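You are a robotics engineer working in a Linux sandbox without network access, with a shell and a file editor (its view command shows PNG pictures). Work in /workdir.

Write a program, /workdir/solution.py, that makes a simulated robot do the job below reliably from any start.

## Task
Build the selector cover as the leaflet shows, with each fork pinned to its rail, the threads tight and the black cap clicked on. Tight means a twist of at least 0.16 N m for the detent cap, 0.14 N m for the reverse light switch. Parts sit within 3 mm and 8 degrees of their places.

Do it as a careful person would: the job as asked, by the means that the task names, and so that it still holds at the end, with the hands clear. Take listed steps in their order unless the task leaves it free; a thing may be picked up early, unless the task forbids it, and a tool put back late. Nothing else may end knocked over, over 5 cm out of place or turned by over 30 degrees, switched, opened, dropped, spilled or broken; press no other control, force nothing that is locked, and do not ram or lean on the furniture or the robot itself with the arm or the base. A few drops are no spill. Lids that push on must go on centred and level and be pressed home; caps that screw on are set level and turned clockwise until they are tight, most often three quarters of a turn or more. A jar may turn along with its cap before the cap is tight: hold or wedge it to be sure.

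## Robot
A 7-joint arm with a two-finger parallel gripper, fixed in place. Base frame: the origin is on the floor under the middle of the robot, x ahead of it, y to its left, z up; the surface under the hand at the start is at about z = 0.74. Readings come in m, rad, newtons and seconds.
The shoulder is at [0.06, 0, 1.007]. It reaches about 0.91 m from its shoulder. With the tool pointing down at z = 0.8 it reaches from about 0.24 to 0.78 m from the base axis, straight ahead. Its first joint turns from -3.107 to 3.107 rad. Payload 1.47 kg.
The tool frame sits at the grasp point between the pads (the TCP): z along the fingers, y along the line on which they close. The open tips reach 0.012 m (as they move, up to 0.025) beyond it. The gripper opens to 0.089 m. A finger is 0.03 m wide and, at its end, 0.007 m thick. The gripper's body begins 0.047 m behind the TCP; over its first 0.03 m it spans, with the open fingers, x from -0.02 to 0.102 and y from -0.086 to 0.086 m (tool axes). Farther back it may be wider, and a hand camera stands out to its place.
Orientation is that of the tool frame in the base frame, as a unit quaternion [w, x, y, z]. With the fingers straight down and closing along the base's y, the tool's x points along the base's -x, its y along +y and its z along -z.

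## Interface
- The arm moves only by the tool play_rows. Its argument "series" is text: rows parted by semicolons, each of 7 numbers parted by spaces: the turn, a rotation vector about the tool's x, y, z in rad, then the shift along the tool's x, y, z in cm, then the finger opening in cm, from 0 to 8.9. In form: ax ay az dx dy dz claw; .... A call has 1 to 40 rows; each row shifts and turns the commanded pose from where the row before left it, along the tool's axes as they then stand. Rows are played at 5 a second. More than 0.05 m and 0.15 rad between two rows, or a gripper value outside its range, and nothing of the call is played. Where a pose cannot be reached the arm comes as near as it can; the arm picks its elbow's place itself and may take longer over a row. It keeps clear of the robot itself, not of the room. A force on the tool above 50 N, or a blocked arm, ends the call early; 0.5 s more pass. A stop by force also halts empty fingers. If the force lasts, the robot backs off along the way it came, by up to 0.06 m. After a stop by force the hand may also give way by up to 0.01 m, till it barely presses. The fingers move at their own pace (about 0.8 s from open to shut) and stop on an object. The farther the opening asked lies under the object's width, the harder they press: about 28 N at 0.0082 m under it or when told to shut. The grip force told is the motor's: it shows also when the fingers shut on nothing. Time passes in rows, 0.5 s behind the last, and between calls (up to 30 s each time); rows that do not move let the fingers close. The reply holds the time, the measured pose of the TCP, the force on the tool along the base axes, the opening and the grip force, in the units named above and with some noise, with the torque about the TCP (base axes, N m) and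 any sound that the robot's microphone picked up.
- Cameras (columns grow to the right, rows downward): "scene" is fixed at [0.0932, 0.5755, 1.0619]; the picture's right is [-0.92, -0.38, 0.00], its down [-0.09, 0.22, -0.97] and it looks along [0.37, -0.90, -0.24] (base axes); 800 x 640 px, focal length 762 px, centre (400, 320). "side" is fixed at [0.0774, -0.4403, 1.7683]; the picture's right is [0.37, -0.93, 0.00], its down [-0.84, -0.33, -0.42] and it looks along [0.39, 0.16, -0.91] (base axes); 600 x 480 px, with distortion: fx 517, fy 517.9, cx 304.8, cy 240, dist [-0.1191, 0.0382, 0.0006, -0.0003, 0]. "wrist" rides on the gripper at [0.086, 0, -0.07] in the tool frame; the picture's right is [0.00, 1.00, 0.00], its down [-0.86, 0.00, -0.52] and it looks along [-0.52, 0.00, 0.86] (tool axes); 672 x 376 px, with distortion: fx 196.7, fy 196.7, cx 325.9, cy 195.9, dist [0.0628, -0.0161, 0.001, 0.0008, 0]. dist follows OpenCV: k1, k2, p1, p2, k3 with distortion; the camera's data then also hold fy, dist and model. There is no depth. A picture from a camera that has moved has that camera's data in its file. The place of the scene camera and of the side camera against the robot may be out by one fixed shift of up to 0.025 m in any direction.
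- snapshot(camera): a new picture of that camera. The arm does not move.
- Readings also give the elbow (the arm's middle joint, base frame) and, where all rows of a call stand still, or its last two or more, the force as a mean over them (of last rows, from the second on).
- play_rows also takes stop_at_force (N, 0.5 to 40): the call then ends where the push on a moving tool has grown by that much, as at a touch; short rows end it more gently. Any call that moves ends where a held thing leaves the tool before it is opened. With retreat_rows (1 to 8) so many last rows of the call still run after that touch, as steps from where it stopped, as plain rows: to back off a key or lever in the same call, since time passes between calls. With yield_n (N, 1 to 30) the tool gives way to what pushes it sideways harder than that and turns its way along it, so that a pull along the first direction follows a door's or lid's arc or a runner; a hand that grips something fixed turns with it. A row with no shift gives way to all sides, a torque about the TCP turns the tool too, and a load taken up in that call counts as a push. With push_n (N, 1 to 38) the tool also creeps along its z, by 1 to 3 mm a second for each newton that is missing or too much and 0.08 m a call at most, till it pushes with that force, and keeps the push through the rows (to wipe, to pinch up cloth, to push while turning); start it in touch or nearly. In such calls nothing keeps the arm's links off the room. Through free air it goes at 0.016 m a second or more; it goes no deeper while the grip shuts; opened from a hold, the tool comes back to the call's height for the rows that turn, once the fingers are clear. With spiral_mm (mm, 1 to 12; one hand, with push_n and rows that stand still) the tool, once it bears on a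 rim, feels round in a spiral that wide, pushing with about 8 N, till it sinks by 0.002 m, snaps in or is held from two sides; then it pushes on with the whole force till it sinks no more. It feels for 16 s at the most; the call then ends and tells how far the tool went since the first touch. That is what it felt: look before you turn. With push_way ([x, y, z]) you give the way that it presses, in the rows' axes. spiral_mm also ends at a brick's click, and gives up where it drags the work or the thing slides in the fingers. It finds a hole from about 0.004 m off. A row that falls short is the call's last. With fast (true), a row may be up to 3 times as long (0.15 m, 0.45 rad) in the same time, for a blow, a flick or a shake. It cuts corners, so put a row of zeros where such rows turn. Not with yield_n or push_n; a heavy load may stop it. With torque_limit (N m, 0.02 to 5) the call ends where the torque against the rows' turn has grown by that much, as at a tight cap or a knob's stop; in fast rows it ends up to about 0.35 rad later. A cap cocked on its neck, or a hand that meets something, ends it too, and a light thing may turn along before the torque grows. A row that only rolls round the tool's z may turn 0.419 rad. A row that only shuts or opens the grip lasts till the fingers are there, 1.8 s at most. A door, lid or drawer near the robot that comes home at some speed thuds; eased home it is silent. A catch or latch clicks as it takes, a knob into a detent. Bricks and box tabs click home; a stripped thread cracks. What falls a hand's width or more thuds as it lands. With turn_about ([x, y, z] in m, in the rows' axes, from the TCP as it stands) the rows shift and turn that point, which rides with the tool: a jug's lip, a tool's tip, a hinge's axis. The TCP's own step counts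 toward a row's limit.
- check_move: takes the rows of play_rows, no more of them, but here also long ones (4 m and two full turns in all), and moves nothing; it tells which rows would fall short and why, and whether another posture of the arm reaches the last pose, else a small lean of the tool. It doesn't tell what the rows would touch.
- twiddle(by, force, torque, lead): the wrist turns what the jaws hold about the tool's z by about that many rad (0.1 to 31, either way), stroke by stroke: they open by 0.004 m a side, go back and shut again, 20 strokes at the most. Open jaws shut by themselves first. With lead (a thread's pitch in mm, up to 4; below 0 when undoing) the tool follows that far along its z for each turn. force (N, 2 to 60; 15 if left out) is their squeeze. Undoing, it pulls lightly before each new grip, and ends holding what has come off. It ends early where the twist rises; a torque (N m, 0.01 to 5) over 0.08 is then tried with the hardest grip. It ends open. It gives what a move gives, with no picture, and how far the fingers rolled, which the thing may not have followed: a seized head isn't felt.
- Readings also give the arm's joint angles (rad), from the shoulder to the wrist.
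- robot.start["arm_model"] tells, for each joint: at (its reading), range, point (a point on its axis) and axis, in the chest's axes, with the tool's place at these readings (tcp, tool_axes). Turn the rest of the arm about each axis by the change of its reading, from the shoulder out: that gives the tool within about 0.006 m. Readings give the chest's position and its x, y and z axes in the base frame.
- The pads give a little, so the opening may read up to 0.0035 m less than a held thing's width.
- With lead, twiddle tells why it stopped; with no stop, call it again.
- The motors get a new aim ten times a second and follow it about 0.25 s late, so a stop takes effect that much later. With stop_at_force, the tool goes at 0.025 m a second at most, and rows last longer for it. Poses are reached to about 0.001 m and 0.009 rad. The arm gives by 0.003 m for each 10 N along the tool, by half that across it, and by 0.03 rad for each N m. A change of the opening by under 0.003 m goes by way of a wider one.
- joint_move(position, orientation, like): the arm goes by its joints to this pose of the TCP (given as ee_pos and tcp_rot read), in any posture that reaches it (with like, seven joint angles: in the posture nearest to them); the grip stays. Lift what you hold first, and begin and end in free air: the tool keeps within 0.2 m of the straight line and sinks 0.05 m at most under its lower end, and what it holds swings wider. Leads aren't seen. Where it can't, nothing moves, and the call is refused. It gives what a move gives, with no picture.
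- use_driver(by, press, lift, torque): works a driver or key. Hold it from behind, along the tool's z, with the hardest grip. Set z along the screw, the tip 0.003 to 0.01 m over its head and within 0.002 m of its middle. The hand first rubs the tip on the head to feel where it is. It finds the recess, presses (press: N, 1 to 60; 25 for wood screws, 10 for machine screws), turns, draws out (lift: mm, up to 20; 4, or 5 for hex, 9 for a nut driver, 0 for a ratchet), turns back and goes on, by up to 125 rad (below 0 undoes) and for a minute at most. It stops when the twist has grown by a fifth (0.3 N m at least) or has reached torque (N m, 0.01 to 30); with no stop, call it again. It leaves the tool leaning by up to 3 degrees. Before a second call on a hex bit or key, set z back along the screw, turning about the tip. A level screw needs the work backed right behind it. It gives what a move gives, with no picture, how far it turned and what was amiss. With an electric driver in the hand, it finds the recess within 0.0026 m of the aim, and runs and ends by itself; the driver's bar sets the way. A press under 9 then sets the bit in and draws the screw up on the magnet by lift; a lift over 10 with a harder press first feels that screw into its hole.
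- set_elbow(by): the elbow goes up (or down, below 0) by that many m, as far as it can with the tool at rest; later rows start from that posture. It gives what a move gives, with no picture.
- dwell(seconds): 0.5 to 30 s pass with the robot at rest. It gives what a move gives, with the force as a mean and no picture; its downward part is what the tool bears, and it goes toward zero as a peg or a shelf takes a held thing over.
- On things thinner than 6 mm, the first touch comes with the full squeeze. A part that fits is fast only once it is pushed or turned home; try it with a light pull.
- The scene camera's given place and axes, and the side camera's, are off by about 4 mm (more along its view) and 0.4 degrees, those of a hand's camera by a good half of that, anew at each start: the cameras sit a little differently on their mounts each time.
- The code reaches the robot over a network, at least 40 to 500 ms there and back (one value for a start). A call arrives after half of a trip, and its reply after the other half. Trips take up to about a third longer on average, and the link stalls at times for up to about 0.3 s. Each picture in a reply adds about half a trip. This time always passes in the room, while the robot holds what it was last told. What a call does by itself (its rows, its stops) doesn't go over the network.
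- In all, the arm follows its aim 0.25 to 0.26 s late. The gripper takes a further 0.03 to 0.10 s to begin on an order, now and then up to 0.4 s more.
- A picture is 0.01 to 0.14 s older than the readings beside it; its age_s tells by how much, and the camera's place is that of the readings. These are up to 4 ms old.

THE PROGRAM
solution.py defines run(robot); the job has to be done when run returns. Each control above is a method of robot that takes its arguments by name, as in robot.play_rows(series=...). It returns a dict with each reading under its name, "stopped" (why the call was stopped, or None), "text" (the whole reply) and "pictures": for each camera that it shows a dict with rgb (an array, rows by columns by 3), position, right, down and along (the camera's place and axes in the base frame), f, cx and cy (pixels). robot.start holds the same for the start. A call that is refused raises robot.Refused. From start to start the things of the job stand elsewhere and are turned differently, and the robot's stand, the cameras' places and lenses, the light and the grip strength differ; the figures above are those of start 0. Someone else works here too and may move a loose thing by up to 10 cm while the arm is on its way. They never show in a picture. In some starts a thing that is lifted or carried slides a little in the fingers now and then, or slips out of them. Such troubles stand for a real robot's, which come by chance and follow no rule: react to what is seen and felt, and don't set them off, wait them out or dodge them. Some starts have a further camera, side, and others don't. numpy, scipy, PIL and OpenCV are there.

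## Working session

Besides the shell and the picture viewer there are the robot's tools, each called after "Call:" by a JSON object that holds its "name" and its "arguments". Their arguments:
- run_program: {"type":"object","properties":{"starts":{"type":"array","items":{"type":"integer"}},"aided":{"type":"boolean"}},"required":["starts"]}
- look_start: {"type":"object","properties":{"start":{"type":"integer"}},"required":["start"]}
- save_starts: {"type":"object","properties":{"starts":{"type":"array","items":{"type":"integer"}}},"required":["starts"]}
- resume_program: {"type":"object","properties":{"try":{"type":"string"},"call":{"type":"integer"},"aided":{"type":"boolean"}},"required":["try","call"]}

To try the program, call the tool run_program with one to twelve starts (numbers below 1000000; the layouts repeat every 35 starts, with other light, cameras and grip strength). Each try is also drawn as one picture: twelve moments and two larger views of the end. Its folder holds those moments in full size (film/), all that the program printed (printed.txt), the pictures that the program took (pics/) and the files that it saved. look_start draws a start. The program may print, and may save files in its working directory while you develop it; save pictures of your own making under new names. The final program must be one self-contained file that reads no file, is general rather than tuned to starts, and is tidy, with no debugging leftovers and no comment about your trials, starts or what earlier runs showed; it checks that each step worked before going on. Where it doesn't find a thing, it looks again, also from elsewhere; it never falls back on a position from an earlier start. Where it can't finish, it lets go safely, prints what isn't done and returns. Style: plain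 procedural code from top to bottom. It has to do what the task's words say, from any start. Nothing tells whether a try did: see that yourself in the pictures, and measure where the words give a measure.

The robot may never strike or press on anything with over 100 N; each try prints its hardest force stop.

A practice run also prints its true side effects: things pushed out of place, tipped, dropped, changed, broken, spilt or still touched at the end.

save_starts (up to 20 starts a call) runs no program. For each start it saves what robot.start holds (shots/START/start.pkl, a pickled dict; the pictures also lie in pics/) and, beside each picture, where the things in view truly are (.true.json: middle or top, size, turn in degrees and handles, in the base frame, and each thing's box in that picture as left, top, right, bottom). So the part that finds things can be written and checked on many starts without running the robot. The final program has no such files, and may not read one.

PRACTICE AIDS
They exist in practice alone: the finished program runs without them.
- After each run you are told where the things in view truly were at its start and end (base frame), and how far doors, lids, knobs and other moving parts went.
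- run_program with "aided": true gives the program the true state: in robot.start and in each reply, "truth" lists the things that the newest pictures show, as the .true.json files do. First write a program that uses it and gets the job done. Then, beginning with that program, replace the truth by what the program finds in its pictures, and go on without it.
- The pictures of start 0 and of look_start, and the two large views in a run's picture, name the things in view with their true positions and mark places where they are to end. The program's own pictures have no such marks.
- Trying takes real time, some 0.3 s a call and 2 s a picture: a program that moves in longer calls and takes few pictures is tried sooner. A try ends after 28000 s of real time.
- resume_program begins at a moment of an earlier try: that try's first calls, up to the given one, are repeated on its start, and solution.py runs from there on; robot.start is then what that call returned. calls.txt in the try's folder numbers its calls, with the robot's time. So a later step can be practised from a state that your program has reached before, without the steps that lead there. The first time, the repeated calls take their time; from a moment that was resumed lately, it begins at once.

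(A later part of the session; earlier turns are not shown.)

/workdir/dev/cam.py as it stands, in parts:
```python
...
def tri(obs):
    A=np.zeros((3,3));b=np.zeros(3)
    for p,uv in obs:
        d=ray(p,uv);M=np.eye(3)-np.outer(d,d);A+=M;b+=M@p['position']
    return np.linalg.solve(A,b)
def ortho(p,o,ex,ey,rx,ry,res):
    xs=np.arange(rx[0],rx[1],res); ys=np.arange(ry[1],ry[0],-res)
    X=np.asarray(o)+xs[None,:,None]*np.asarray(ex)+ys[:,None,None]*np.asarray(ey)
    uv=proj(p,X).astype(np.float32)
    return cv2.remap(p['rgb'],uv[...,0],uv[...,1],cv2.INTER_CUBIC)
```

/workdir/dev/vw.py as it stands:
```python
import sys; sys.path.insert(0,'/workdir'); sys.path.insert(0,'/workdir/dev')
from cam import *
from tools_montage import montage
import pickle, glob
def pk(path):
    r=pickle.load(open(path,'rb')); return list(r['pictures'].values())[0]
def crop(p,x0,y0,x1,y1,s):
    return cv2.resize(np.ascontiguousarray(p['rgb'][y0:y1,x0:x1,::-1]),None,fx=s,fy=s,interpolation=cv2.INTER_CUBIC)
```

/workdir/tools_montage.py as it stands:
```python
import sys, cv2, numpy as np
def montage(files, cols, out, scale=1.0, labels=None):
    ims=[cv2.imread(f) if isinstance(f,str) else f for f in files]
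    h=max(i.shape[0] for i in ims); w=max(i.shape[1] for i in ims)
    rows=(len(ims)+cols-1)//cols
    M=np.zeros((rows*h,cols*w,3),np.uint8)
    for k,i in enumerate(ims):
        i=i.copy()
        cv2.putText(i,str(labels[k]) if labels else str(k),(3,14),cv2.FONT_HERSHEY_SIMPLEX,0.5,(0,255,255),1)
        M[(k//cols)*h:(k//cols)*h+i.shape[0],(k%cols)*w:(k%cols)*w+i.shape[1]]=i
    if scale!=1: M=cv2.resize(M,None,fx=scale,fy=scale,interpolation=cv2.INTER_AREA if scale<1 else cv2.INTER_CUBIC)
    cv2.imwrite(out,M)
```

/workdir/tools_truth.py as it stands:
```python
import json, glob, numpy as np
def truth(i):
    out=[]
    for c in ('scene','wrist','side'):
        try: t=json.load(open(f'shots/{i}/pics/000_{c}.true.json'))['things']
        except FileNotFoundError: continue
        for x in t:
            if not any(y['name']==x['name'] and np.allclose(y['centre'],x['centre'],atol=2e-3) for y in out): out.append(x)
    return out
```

View /workdir/tmp/m1.png

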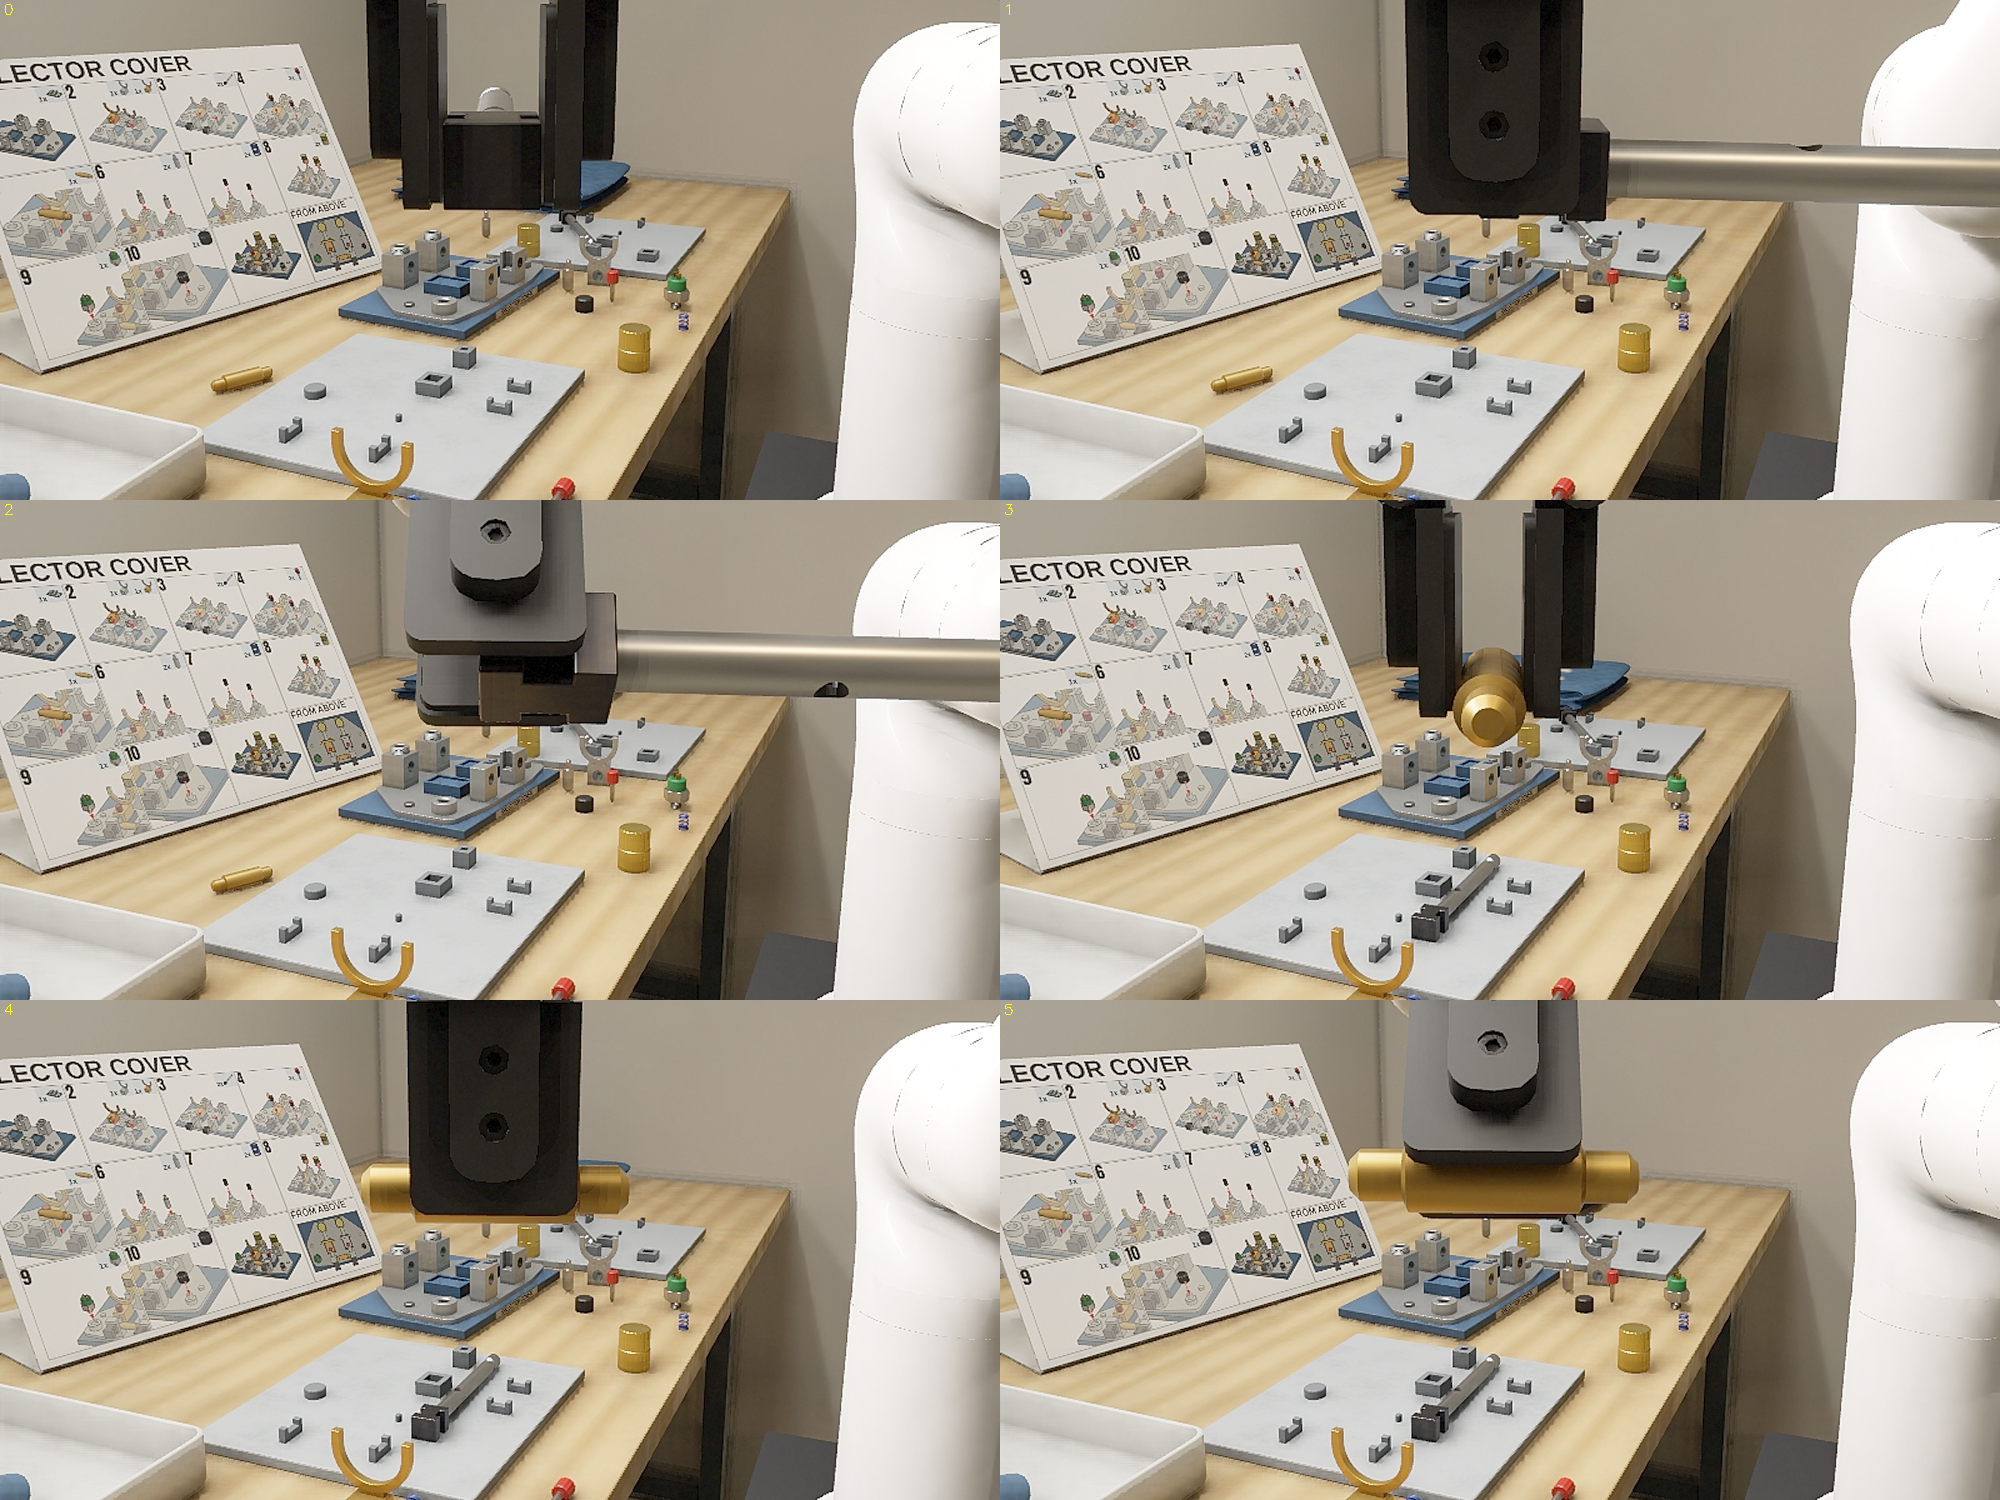

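View /workdir/tmp/m2.png

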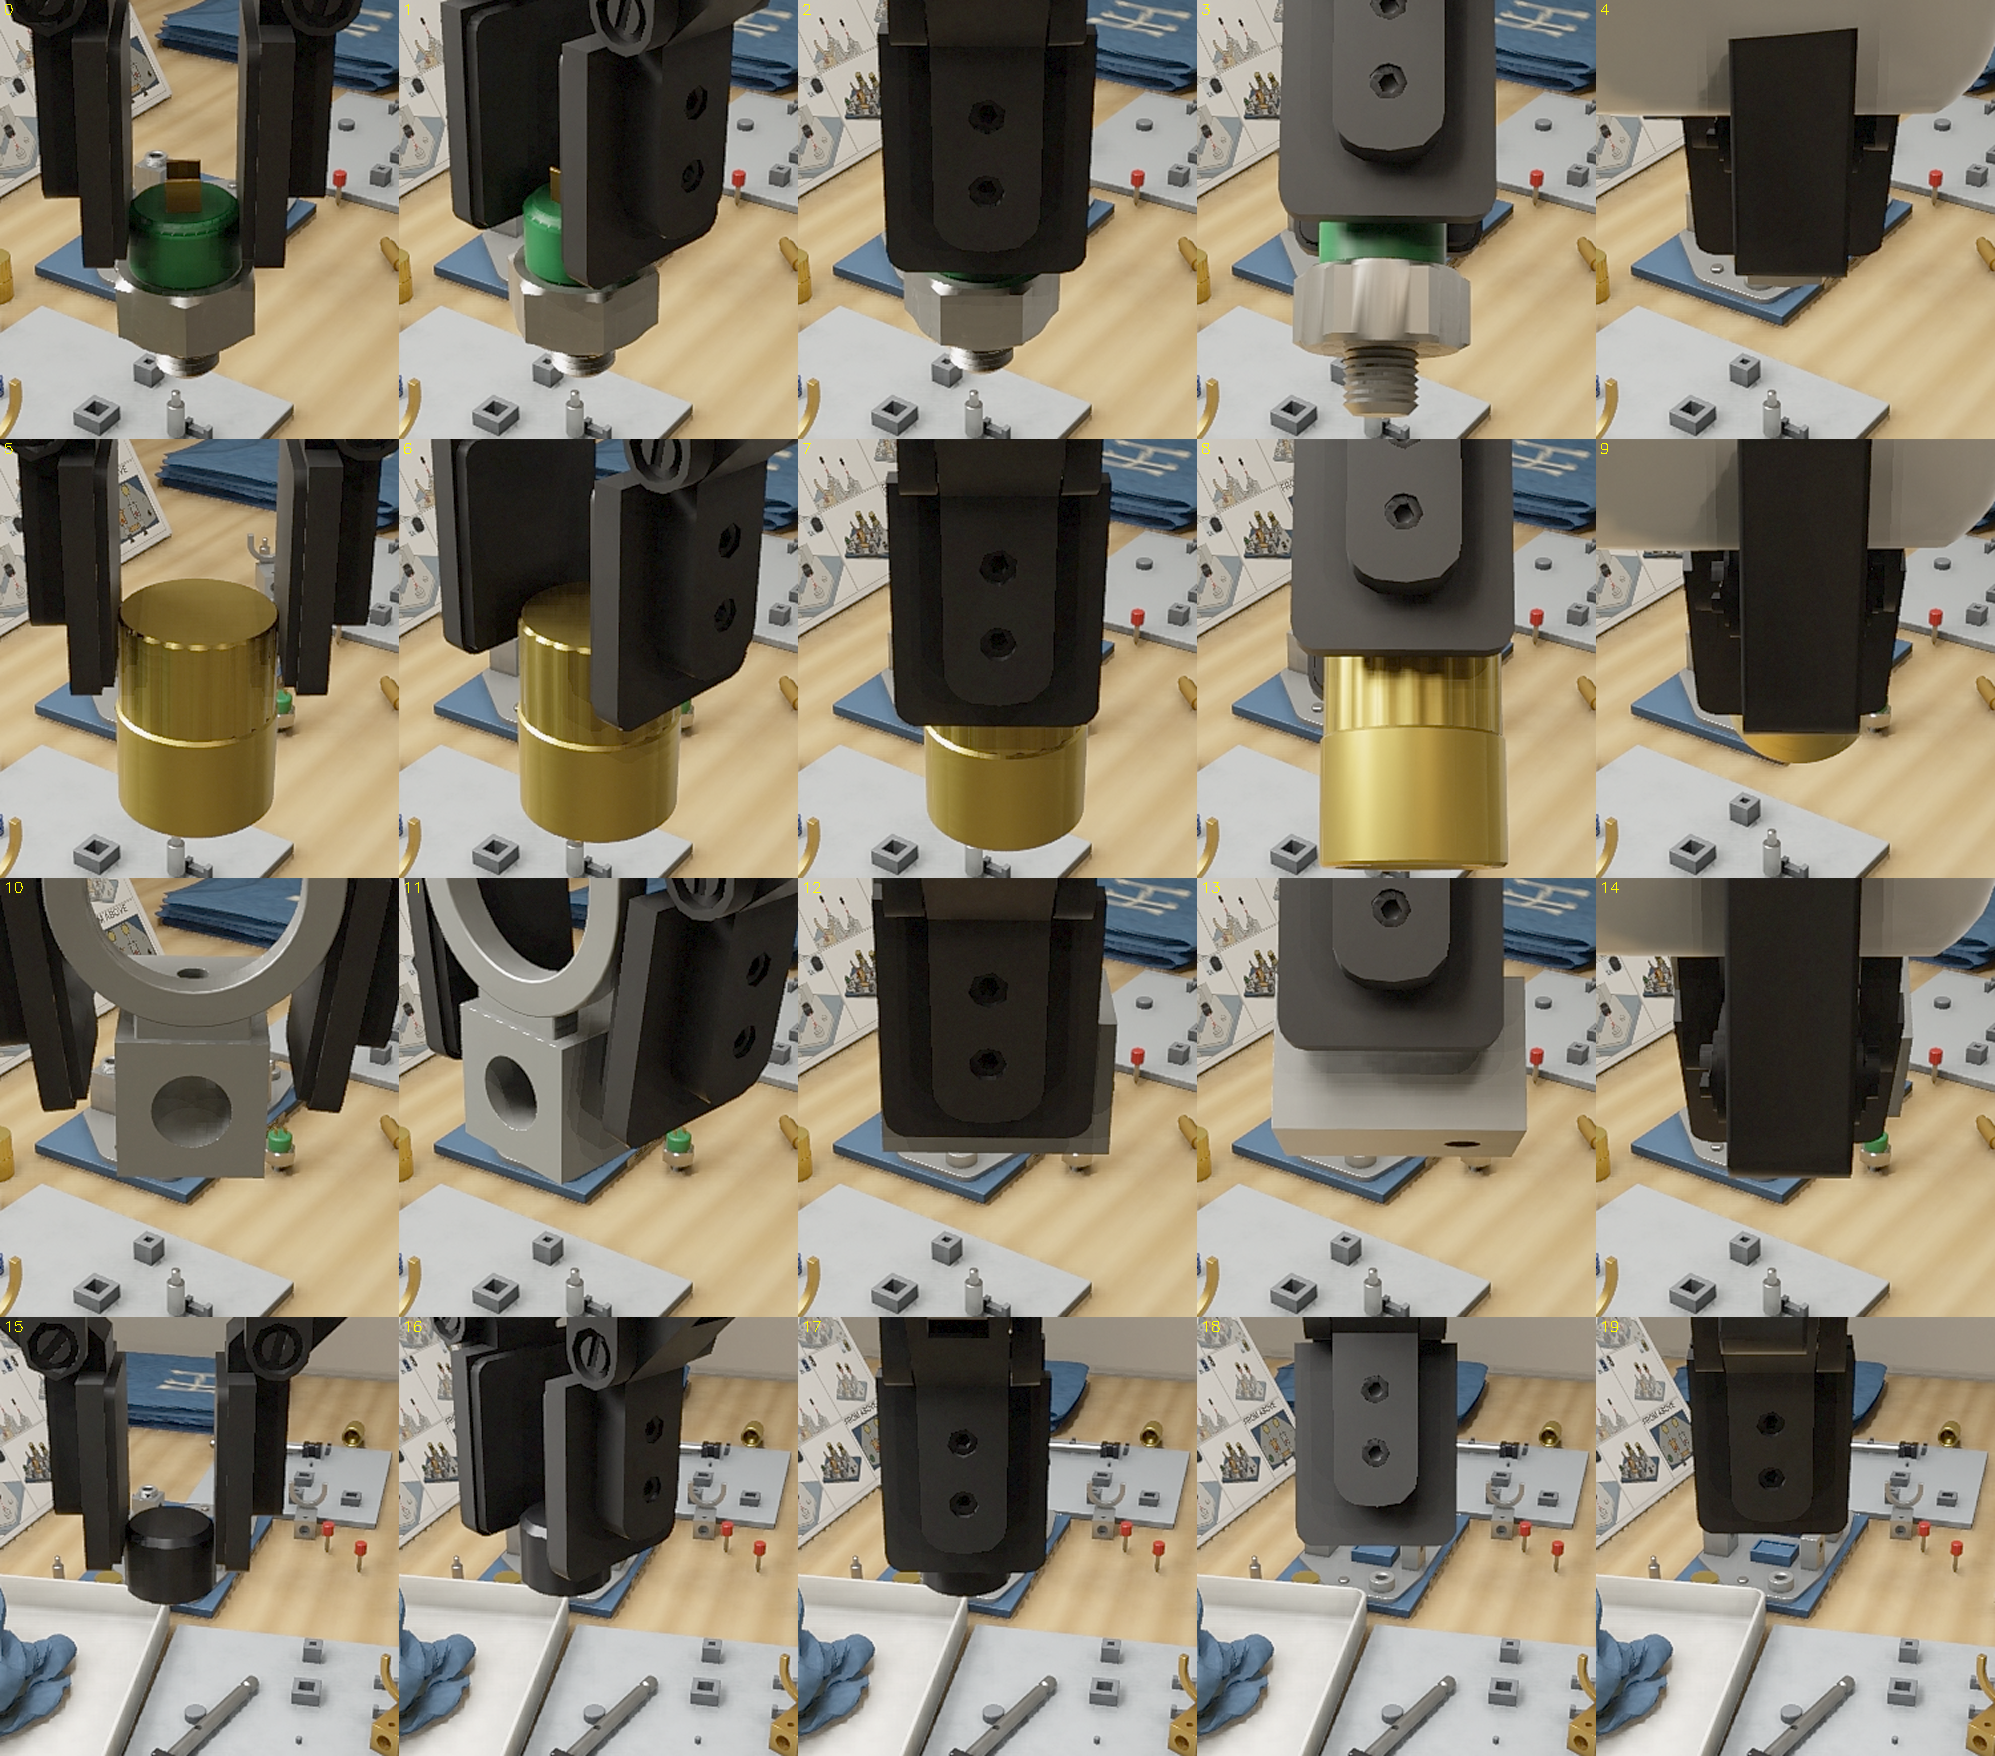

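```bash
cd /workdir
python3 -c "
import sys; sys.path.insert(0,'dev')
from vw import *
a=np.radians(-94);ex=np.array([np.cos(a),np.sin(a),0]);ey=np.array([-np.sin(a),np.cos(a),0])
P=[pk(f'runs/004_start0/c{k}.pkl') for k in range(8)]
o=np.array([0.524,-0.335,0.74])
def loc(X): return np.round(np.array([ex,ey,[0,0,1]])@(X-o)*1000,1)
A=lambda u,v:[u/1.5,v/1.5]
# points read from the montage (x1.5)
def T(name,*obs): print(name,loc(tri([(P[k],[(u-ox)/1.5,(v-oy)/1.5]) for k,(u,v) in obs for ox,oy in [{0:(0,0),1:(1008,0),2:(0,564),3:(1008,564),5:(0,1128),7:(1008,1128)}[k]]])))
T('base fr',(0,(290,128)),(1,(1131,119)),(2,(386,688)))
T('base fl',(0,(706,165)),(1,(1619,168)),(2,(861,723)))
T('base rr',(0,(339,342)),(1,(1245,360)),(2,(406,921)),(3,(1307,856)))
T('boss',(0,(652,232)),(1,(1561,244)),(2,(797,803)),(3,(1729,675)),(5,(491,1214)))
T('nipple',(0,(335,209)),(1,(1186,216)),(2,(431,779)),(3,(1269,628)),(7,(1608,1249)))
T('neck r',(0,(431,371)),(2,(526,958)),(3,(1419,877)),(7,(1386,1388)))
T('neck l',(0,(538,377)),(1,(1446,404)),(3,(1564,886)),(5,(622,1438)),(7,(1401,1499)))
T('bolt r',(0,(351,267)),(1,(1232,279)),(2,(433,841)),(3,(1308,738)),(7,(1512,1234)))
T('bolt l',(0,(627,288)),(1,(1550,301)),(2,(744,863)),(3,(1682,770)),(5,(577,1253)))
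ims=[]
for k,z in [(0,0.757),(3,0.770),(0,0.796),(7,0.796)]:
    im=ortho(P[k],[o[0],o[1],z],ex,ey,(-.125,.125),(-.085,.085),0.00025)[:,:,::-1].copy()
    for x in range(-120,121,10):
        for y in range(-80,81,10):
            cv2.circle(im,(int((x+125)*4),int((85-y)*4)),2 if x%50 or y%50 else 4,(0,0,255),-1)
    ims.append(im)
montage(ims,2,'tmp/m1.png')
"
```

```text
base fr [111.9 -71.    7.9]
base fl [-116.3  -68.4    7.4]
base rr [114.7  76.9   8.5]
boss [-88.1 -34.3  29. ]
nipple [ 86.2 -36.5  31.5]
neck r [33.2 48.  62.8]
neck l [-32.7  49.3  61.4]
bolt r [88.4  2.1 21.5]
bolt l [-89.8   5.2  21.1]
```

View /workdir/tmp/m1.png

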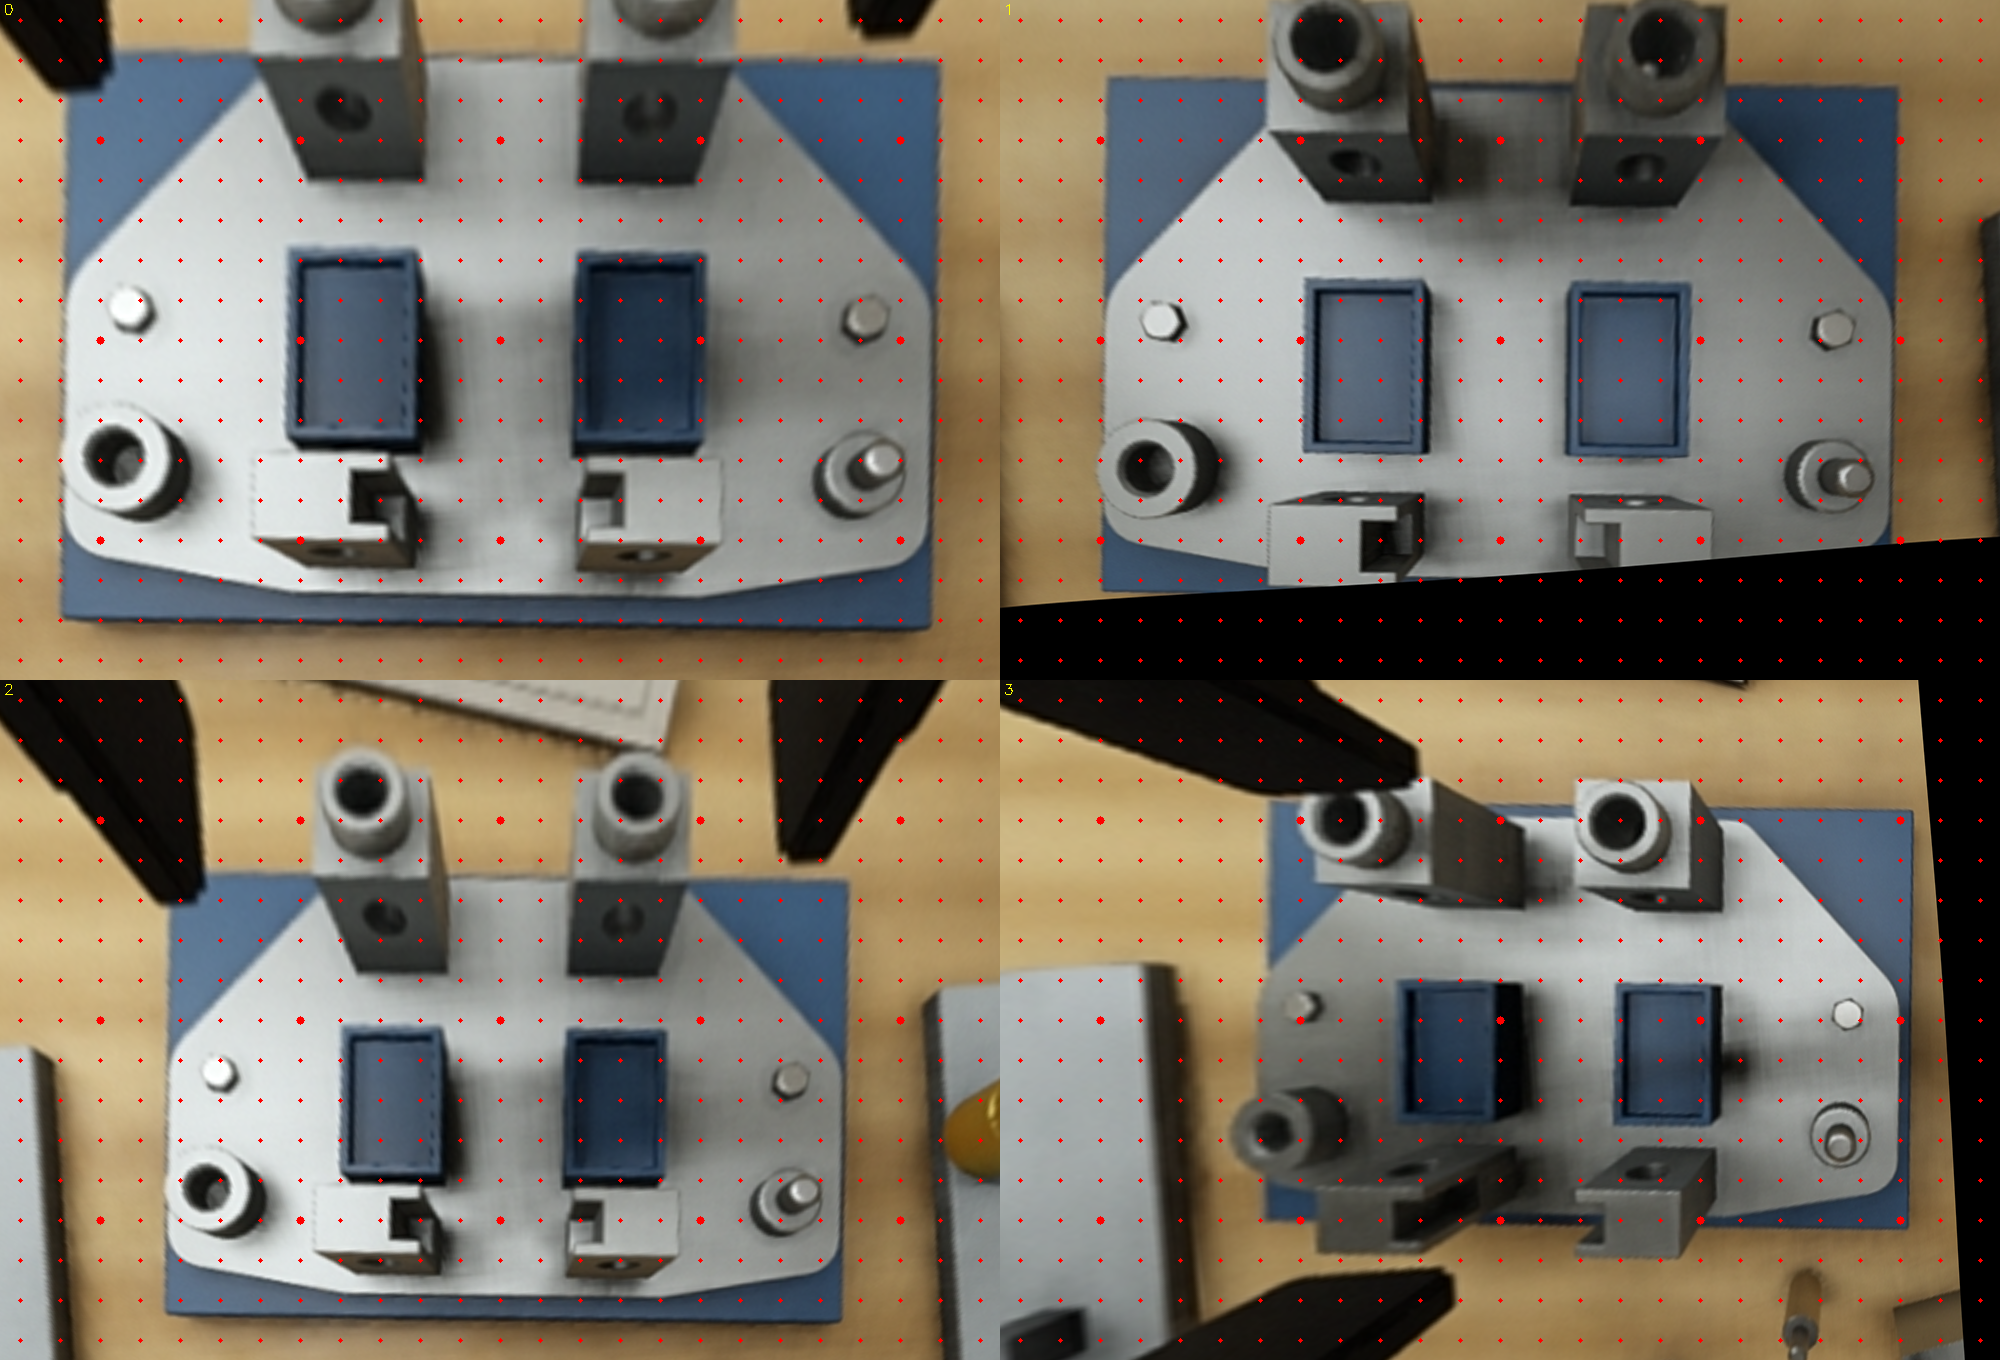

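```bash
mkdir -p /workdir/src && cd /workdir && cat > src/a_maths.py <<'EOF'
"""Builds the selector cover.

The hand camera surveys the bench and shape models are fitted to the edges in its pictures.
Each part is then picked, measured in the hand, fitted by touch and checked.
Shapes are given in millimetres; everything else is in metres, radians and newtons.
"""
from types import SimpleNamespace as Record

import cv2
import numpy as np
from scipy import ndimage
from scipy.spatial import ConvexHull, cKDTree
from scipy.spatial.transform import Rotation

MM = 0.001
DEG = np.pi / 180
X, Y, Z = np.eye(3)


# ---------------------------------------------------------------- poses

def unit(v):
    v = np.asarray(v, float)
    return v / (np.linalg.norm(v, axis=-1, keepdims=True) + 1e-12)


def wrap(angle):
    return (angle + np.pi) % (2 * np.pi) - np.pi


def turn(vector):
    return Rotation.from_rotvec(vector).as_matrix()


def turn_of(matrix):
    return Rotation.from_matrix(matrix).as_rotvec()


def pose(place=(0, 0, 0), axes=np.eye(3)):
    place, axes = np.asarray(place, float), np.asarray(axes, float)
    T = np.zeros(np.broadcast_shapes(place.shape[:-1], axes.shape[:-2]) + (4, 4))
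    T[..., :3, :3], T[..., :3, 3], T[..., 3, 3] = axes, place, 1
    return T


def axes_from(z, x):
    z = unit(z)
    x = unit(x - z * np.sum(z * x, -1, keepdims=True))
    return np.stack(np.broadcast_arrays(x, np.cross(z, x), z), -1)


def inverse(T):
    return np.linalg.inv(T)


def apply(T, points):
    return np.asarray(points) @ T[:3, :3].T + T[:3, 3]


def shifted(T, by):
    return pose(by) @ T


def turned(T, vector, about):
    R = turn(vector)
    return pose(about - R @ about, R) @ T


def heading(angle):
    return np.stack([np.cos(angle), np.sin(angle), np.zeros_like(angle)], -1)


def bearing(v):
    return np.arctan2(v[..., 1], v[..., 0])


def gap_between(A, B):
    return np.linalg.norm(A[:3, 3] - B[:3, 3]), np.linalg.norm(turn_of(A[:3, :3].T @ B[:3, :3]))
EOF
cat > dev/arm0.py <<'EOF'

SHOULDER=np.array([0.06,0,1.007])
DOWN=np.diag([1.,-1,-1])
CAMERA=pose([0.0856,0,-0.0704],axes_from([-0.5171,0,0.8559],Y))
def tool_of(reply):
    w,x,y,z=reply['tcp_rot']
    return pose(reply['ee_pos'],Rotation.from_quat([x,y,z,w]).as_matrix())
def connect(robot):
    return Record(robot=robot,reply=robot.start,aim=tool_of(robot.start),claw=0.089,log=[])
def stance(T):
    az=bearing(T[:3,3]-SHOULDER)
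    R=turn(-az*Z)@T[:3,:3]
    c=np.cross(-Z,R[:,2]); lean=unit(c)*np.arctan2(np.linalg.norm(c),-R[2,2])
    return lean,bearing((turn(-lean)@R)[:,0])
def standing(place,lean,spin):
    return pose(place,turn(bearing(place-SHOULDER)*Z)@turn(lean)@turn(spin*Z)@DOWN)
def sweep(A,B,step=0.045,twist=0.14):
    (la,sa),(lb,sb)=stance(A),stance(B)
    n=1
    while True:
        P=[standing(A[:3,3]+f*(B[:3,3]-A[:3,3]),la+f*(lb-la),sa+f*(sb-sa)) for f in np.linspace(0,1,n+1)]
        g=np.array([gap_between(a,b) for a,b in zip(P,P[1:])]).max(0)
        if g[0]<=step and g[1]<=twist: return P[1:]
        n=max(n+1,int(n*max(g[0]/step,g[1]/twist)))
def play(c,poses,**kw):
    for i in range(0,len(poses),40):
        rows=[];q0=c.reply['joint angles'];A=c.aim
        for T in poses[i:i+40]:
            D=inverse(c.aim)@T
            rows.append(np.r_[turn_of(D[:3,:3]),D[:3,3]*100,c.claw*100]);c.aim=T
        c.reply=c.robot.play_rows(series='; '.join(' '.join('%.6f'%v for v in r) for r in rows),**kw)
        c.log.append((q0,A,poses[i:i+40],{k:v for k,v in c.reply.items() if k not in('truth','pictures')}))
        if c.reply['stopped']:
            c.aim=tool_of(c.reply);print('STOP',c.reply['stopped'][:60]);break
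    return c.reply
def goto(c,T):
    return play(c,sweep(c.aim,T)+[T])
def eye_at(place,pitch,spin=0.,roll=0.):
    T=standing(np.asarray(place,float),np.array([roll,-pitch,0]),spin)
    return shifted(T,place-(T@CAMERA)[:3,3])
EOF
cat > dev/ex4.py <<'EOF'
import pickle,os,socket,time
def run(robot):
    c=connect(robot)
    t0=time.time()
    tr=robot.start['truth']
    cov=np.array([t['centre'] for t in tr if t['name']=='selector cover'][0])
    pts=np.array([t['centre'][:2] for t in tr]);u=np.linalg.svd(pts-pts.mean(0))[2][0];u=np.r_[u,0];v=np.cross(u,Z)
    if v@(cov-SHOULDER)<0: u,v=-u,-v
    views=[]
    def shot(tag):
        p=robot.snapshot(camera='wrist')['pictures']['wrist']
        views.append((tag,{k:x for k,x in p.items() if k!='rgb'},c.reply['ee_pos'],c.reply['tcp_rot'],c.claw))
    goto(c,shifted(c.aim,[0,0,max(0,1.04-c.aim[2,3])]))
    azs=np.arange(-80,121,40)*DEG
    for az in azs:
        goto(c,eye_at(SHOULDER*[1,1,0]+0.5*heading(az)+1.14*Z,31*DEG));shot('high')
    for row,dv in enumerate([-0.19,-0.04]):
        for du in np.linspace(0.48,-0.48,8)*(1 if row==0 else -1):
            p=cov*[1,1,0]+u*du+v*dv+0.97*Z
            d=(p-SHOULDER)*[1,1,0];r=np.linalg.norm(d);p=p+unit(d)*(np.clip(r,0.34,0.76)-r)
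            goto(c,eye_at(p,28*DEG));shot('low')
    goto(c,eye_at(cov*[1,1,0]+0.97*Z,28*DEG))
    az=bearing(cov-SHOULDER)
    for spin,pitch,roll in [(0,25,0),(-1.6,0,0),(-2.6,0,0),(2.6,0,0),(1.6,0,0),(1.0,25,0)]:
        T=standing(cov*[1,1,0]+0.85*Z-0.0*heading(az),np.array([roll,-pitch,0])*DEG,spin)
        T=shifted(T,-0.04*unit(T[:3,0]*[1,1,0]))
        goto(c,T);shot('cover')
    pickle.dump(dict(views=views,log=c.log,model=robot.start['arm_model']),open('survey.pkl','wb'))
    print(socket.gethostname(),os.cpu_count(),round(time.time()-t0),round(time.process_time()))
EOF
cat src/a_maths.py dev/arm0.py dev/ex4.py > solution.py; hostname
```

```text
bash: hostname: command not found
```

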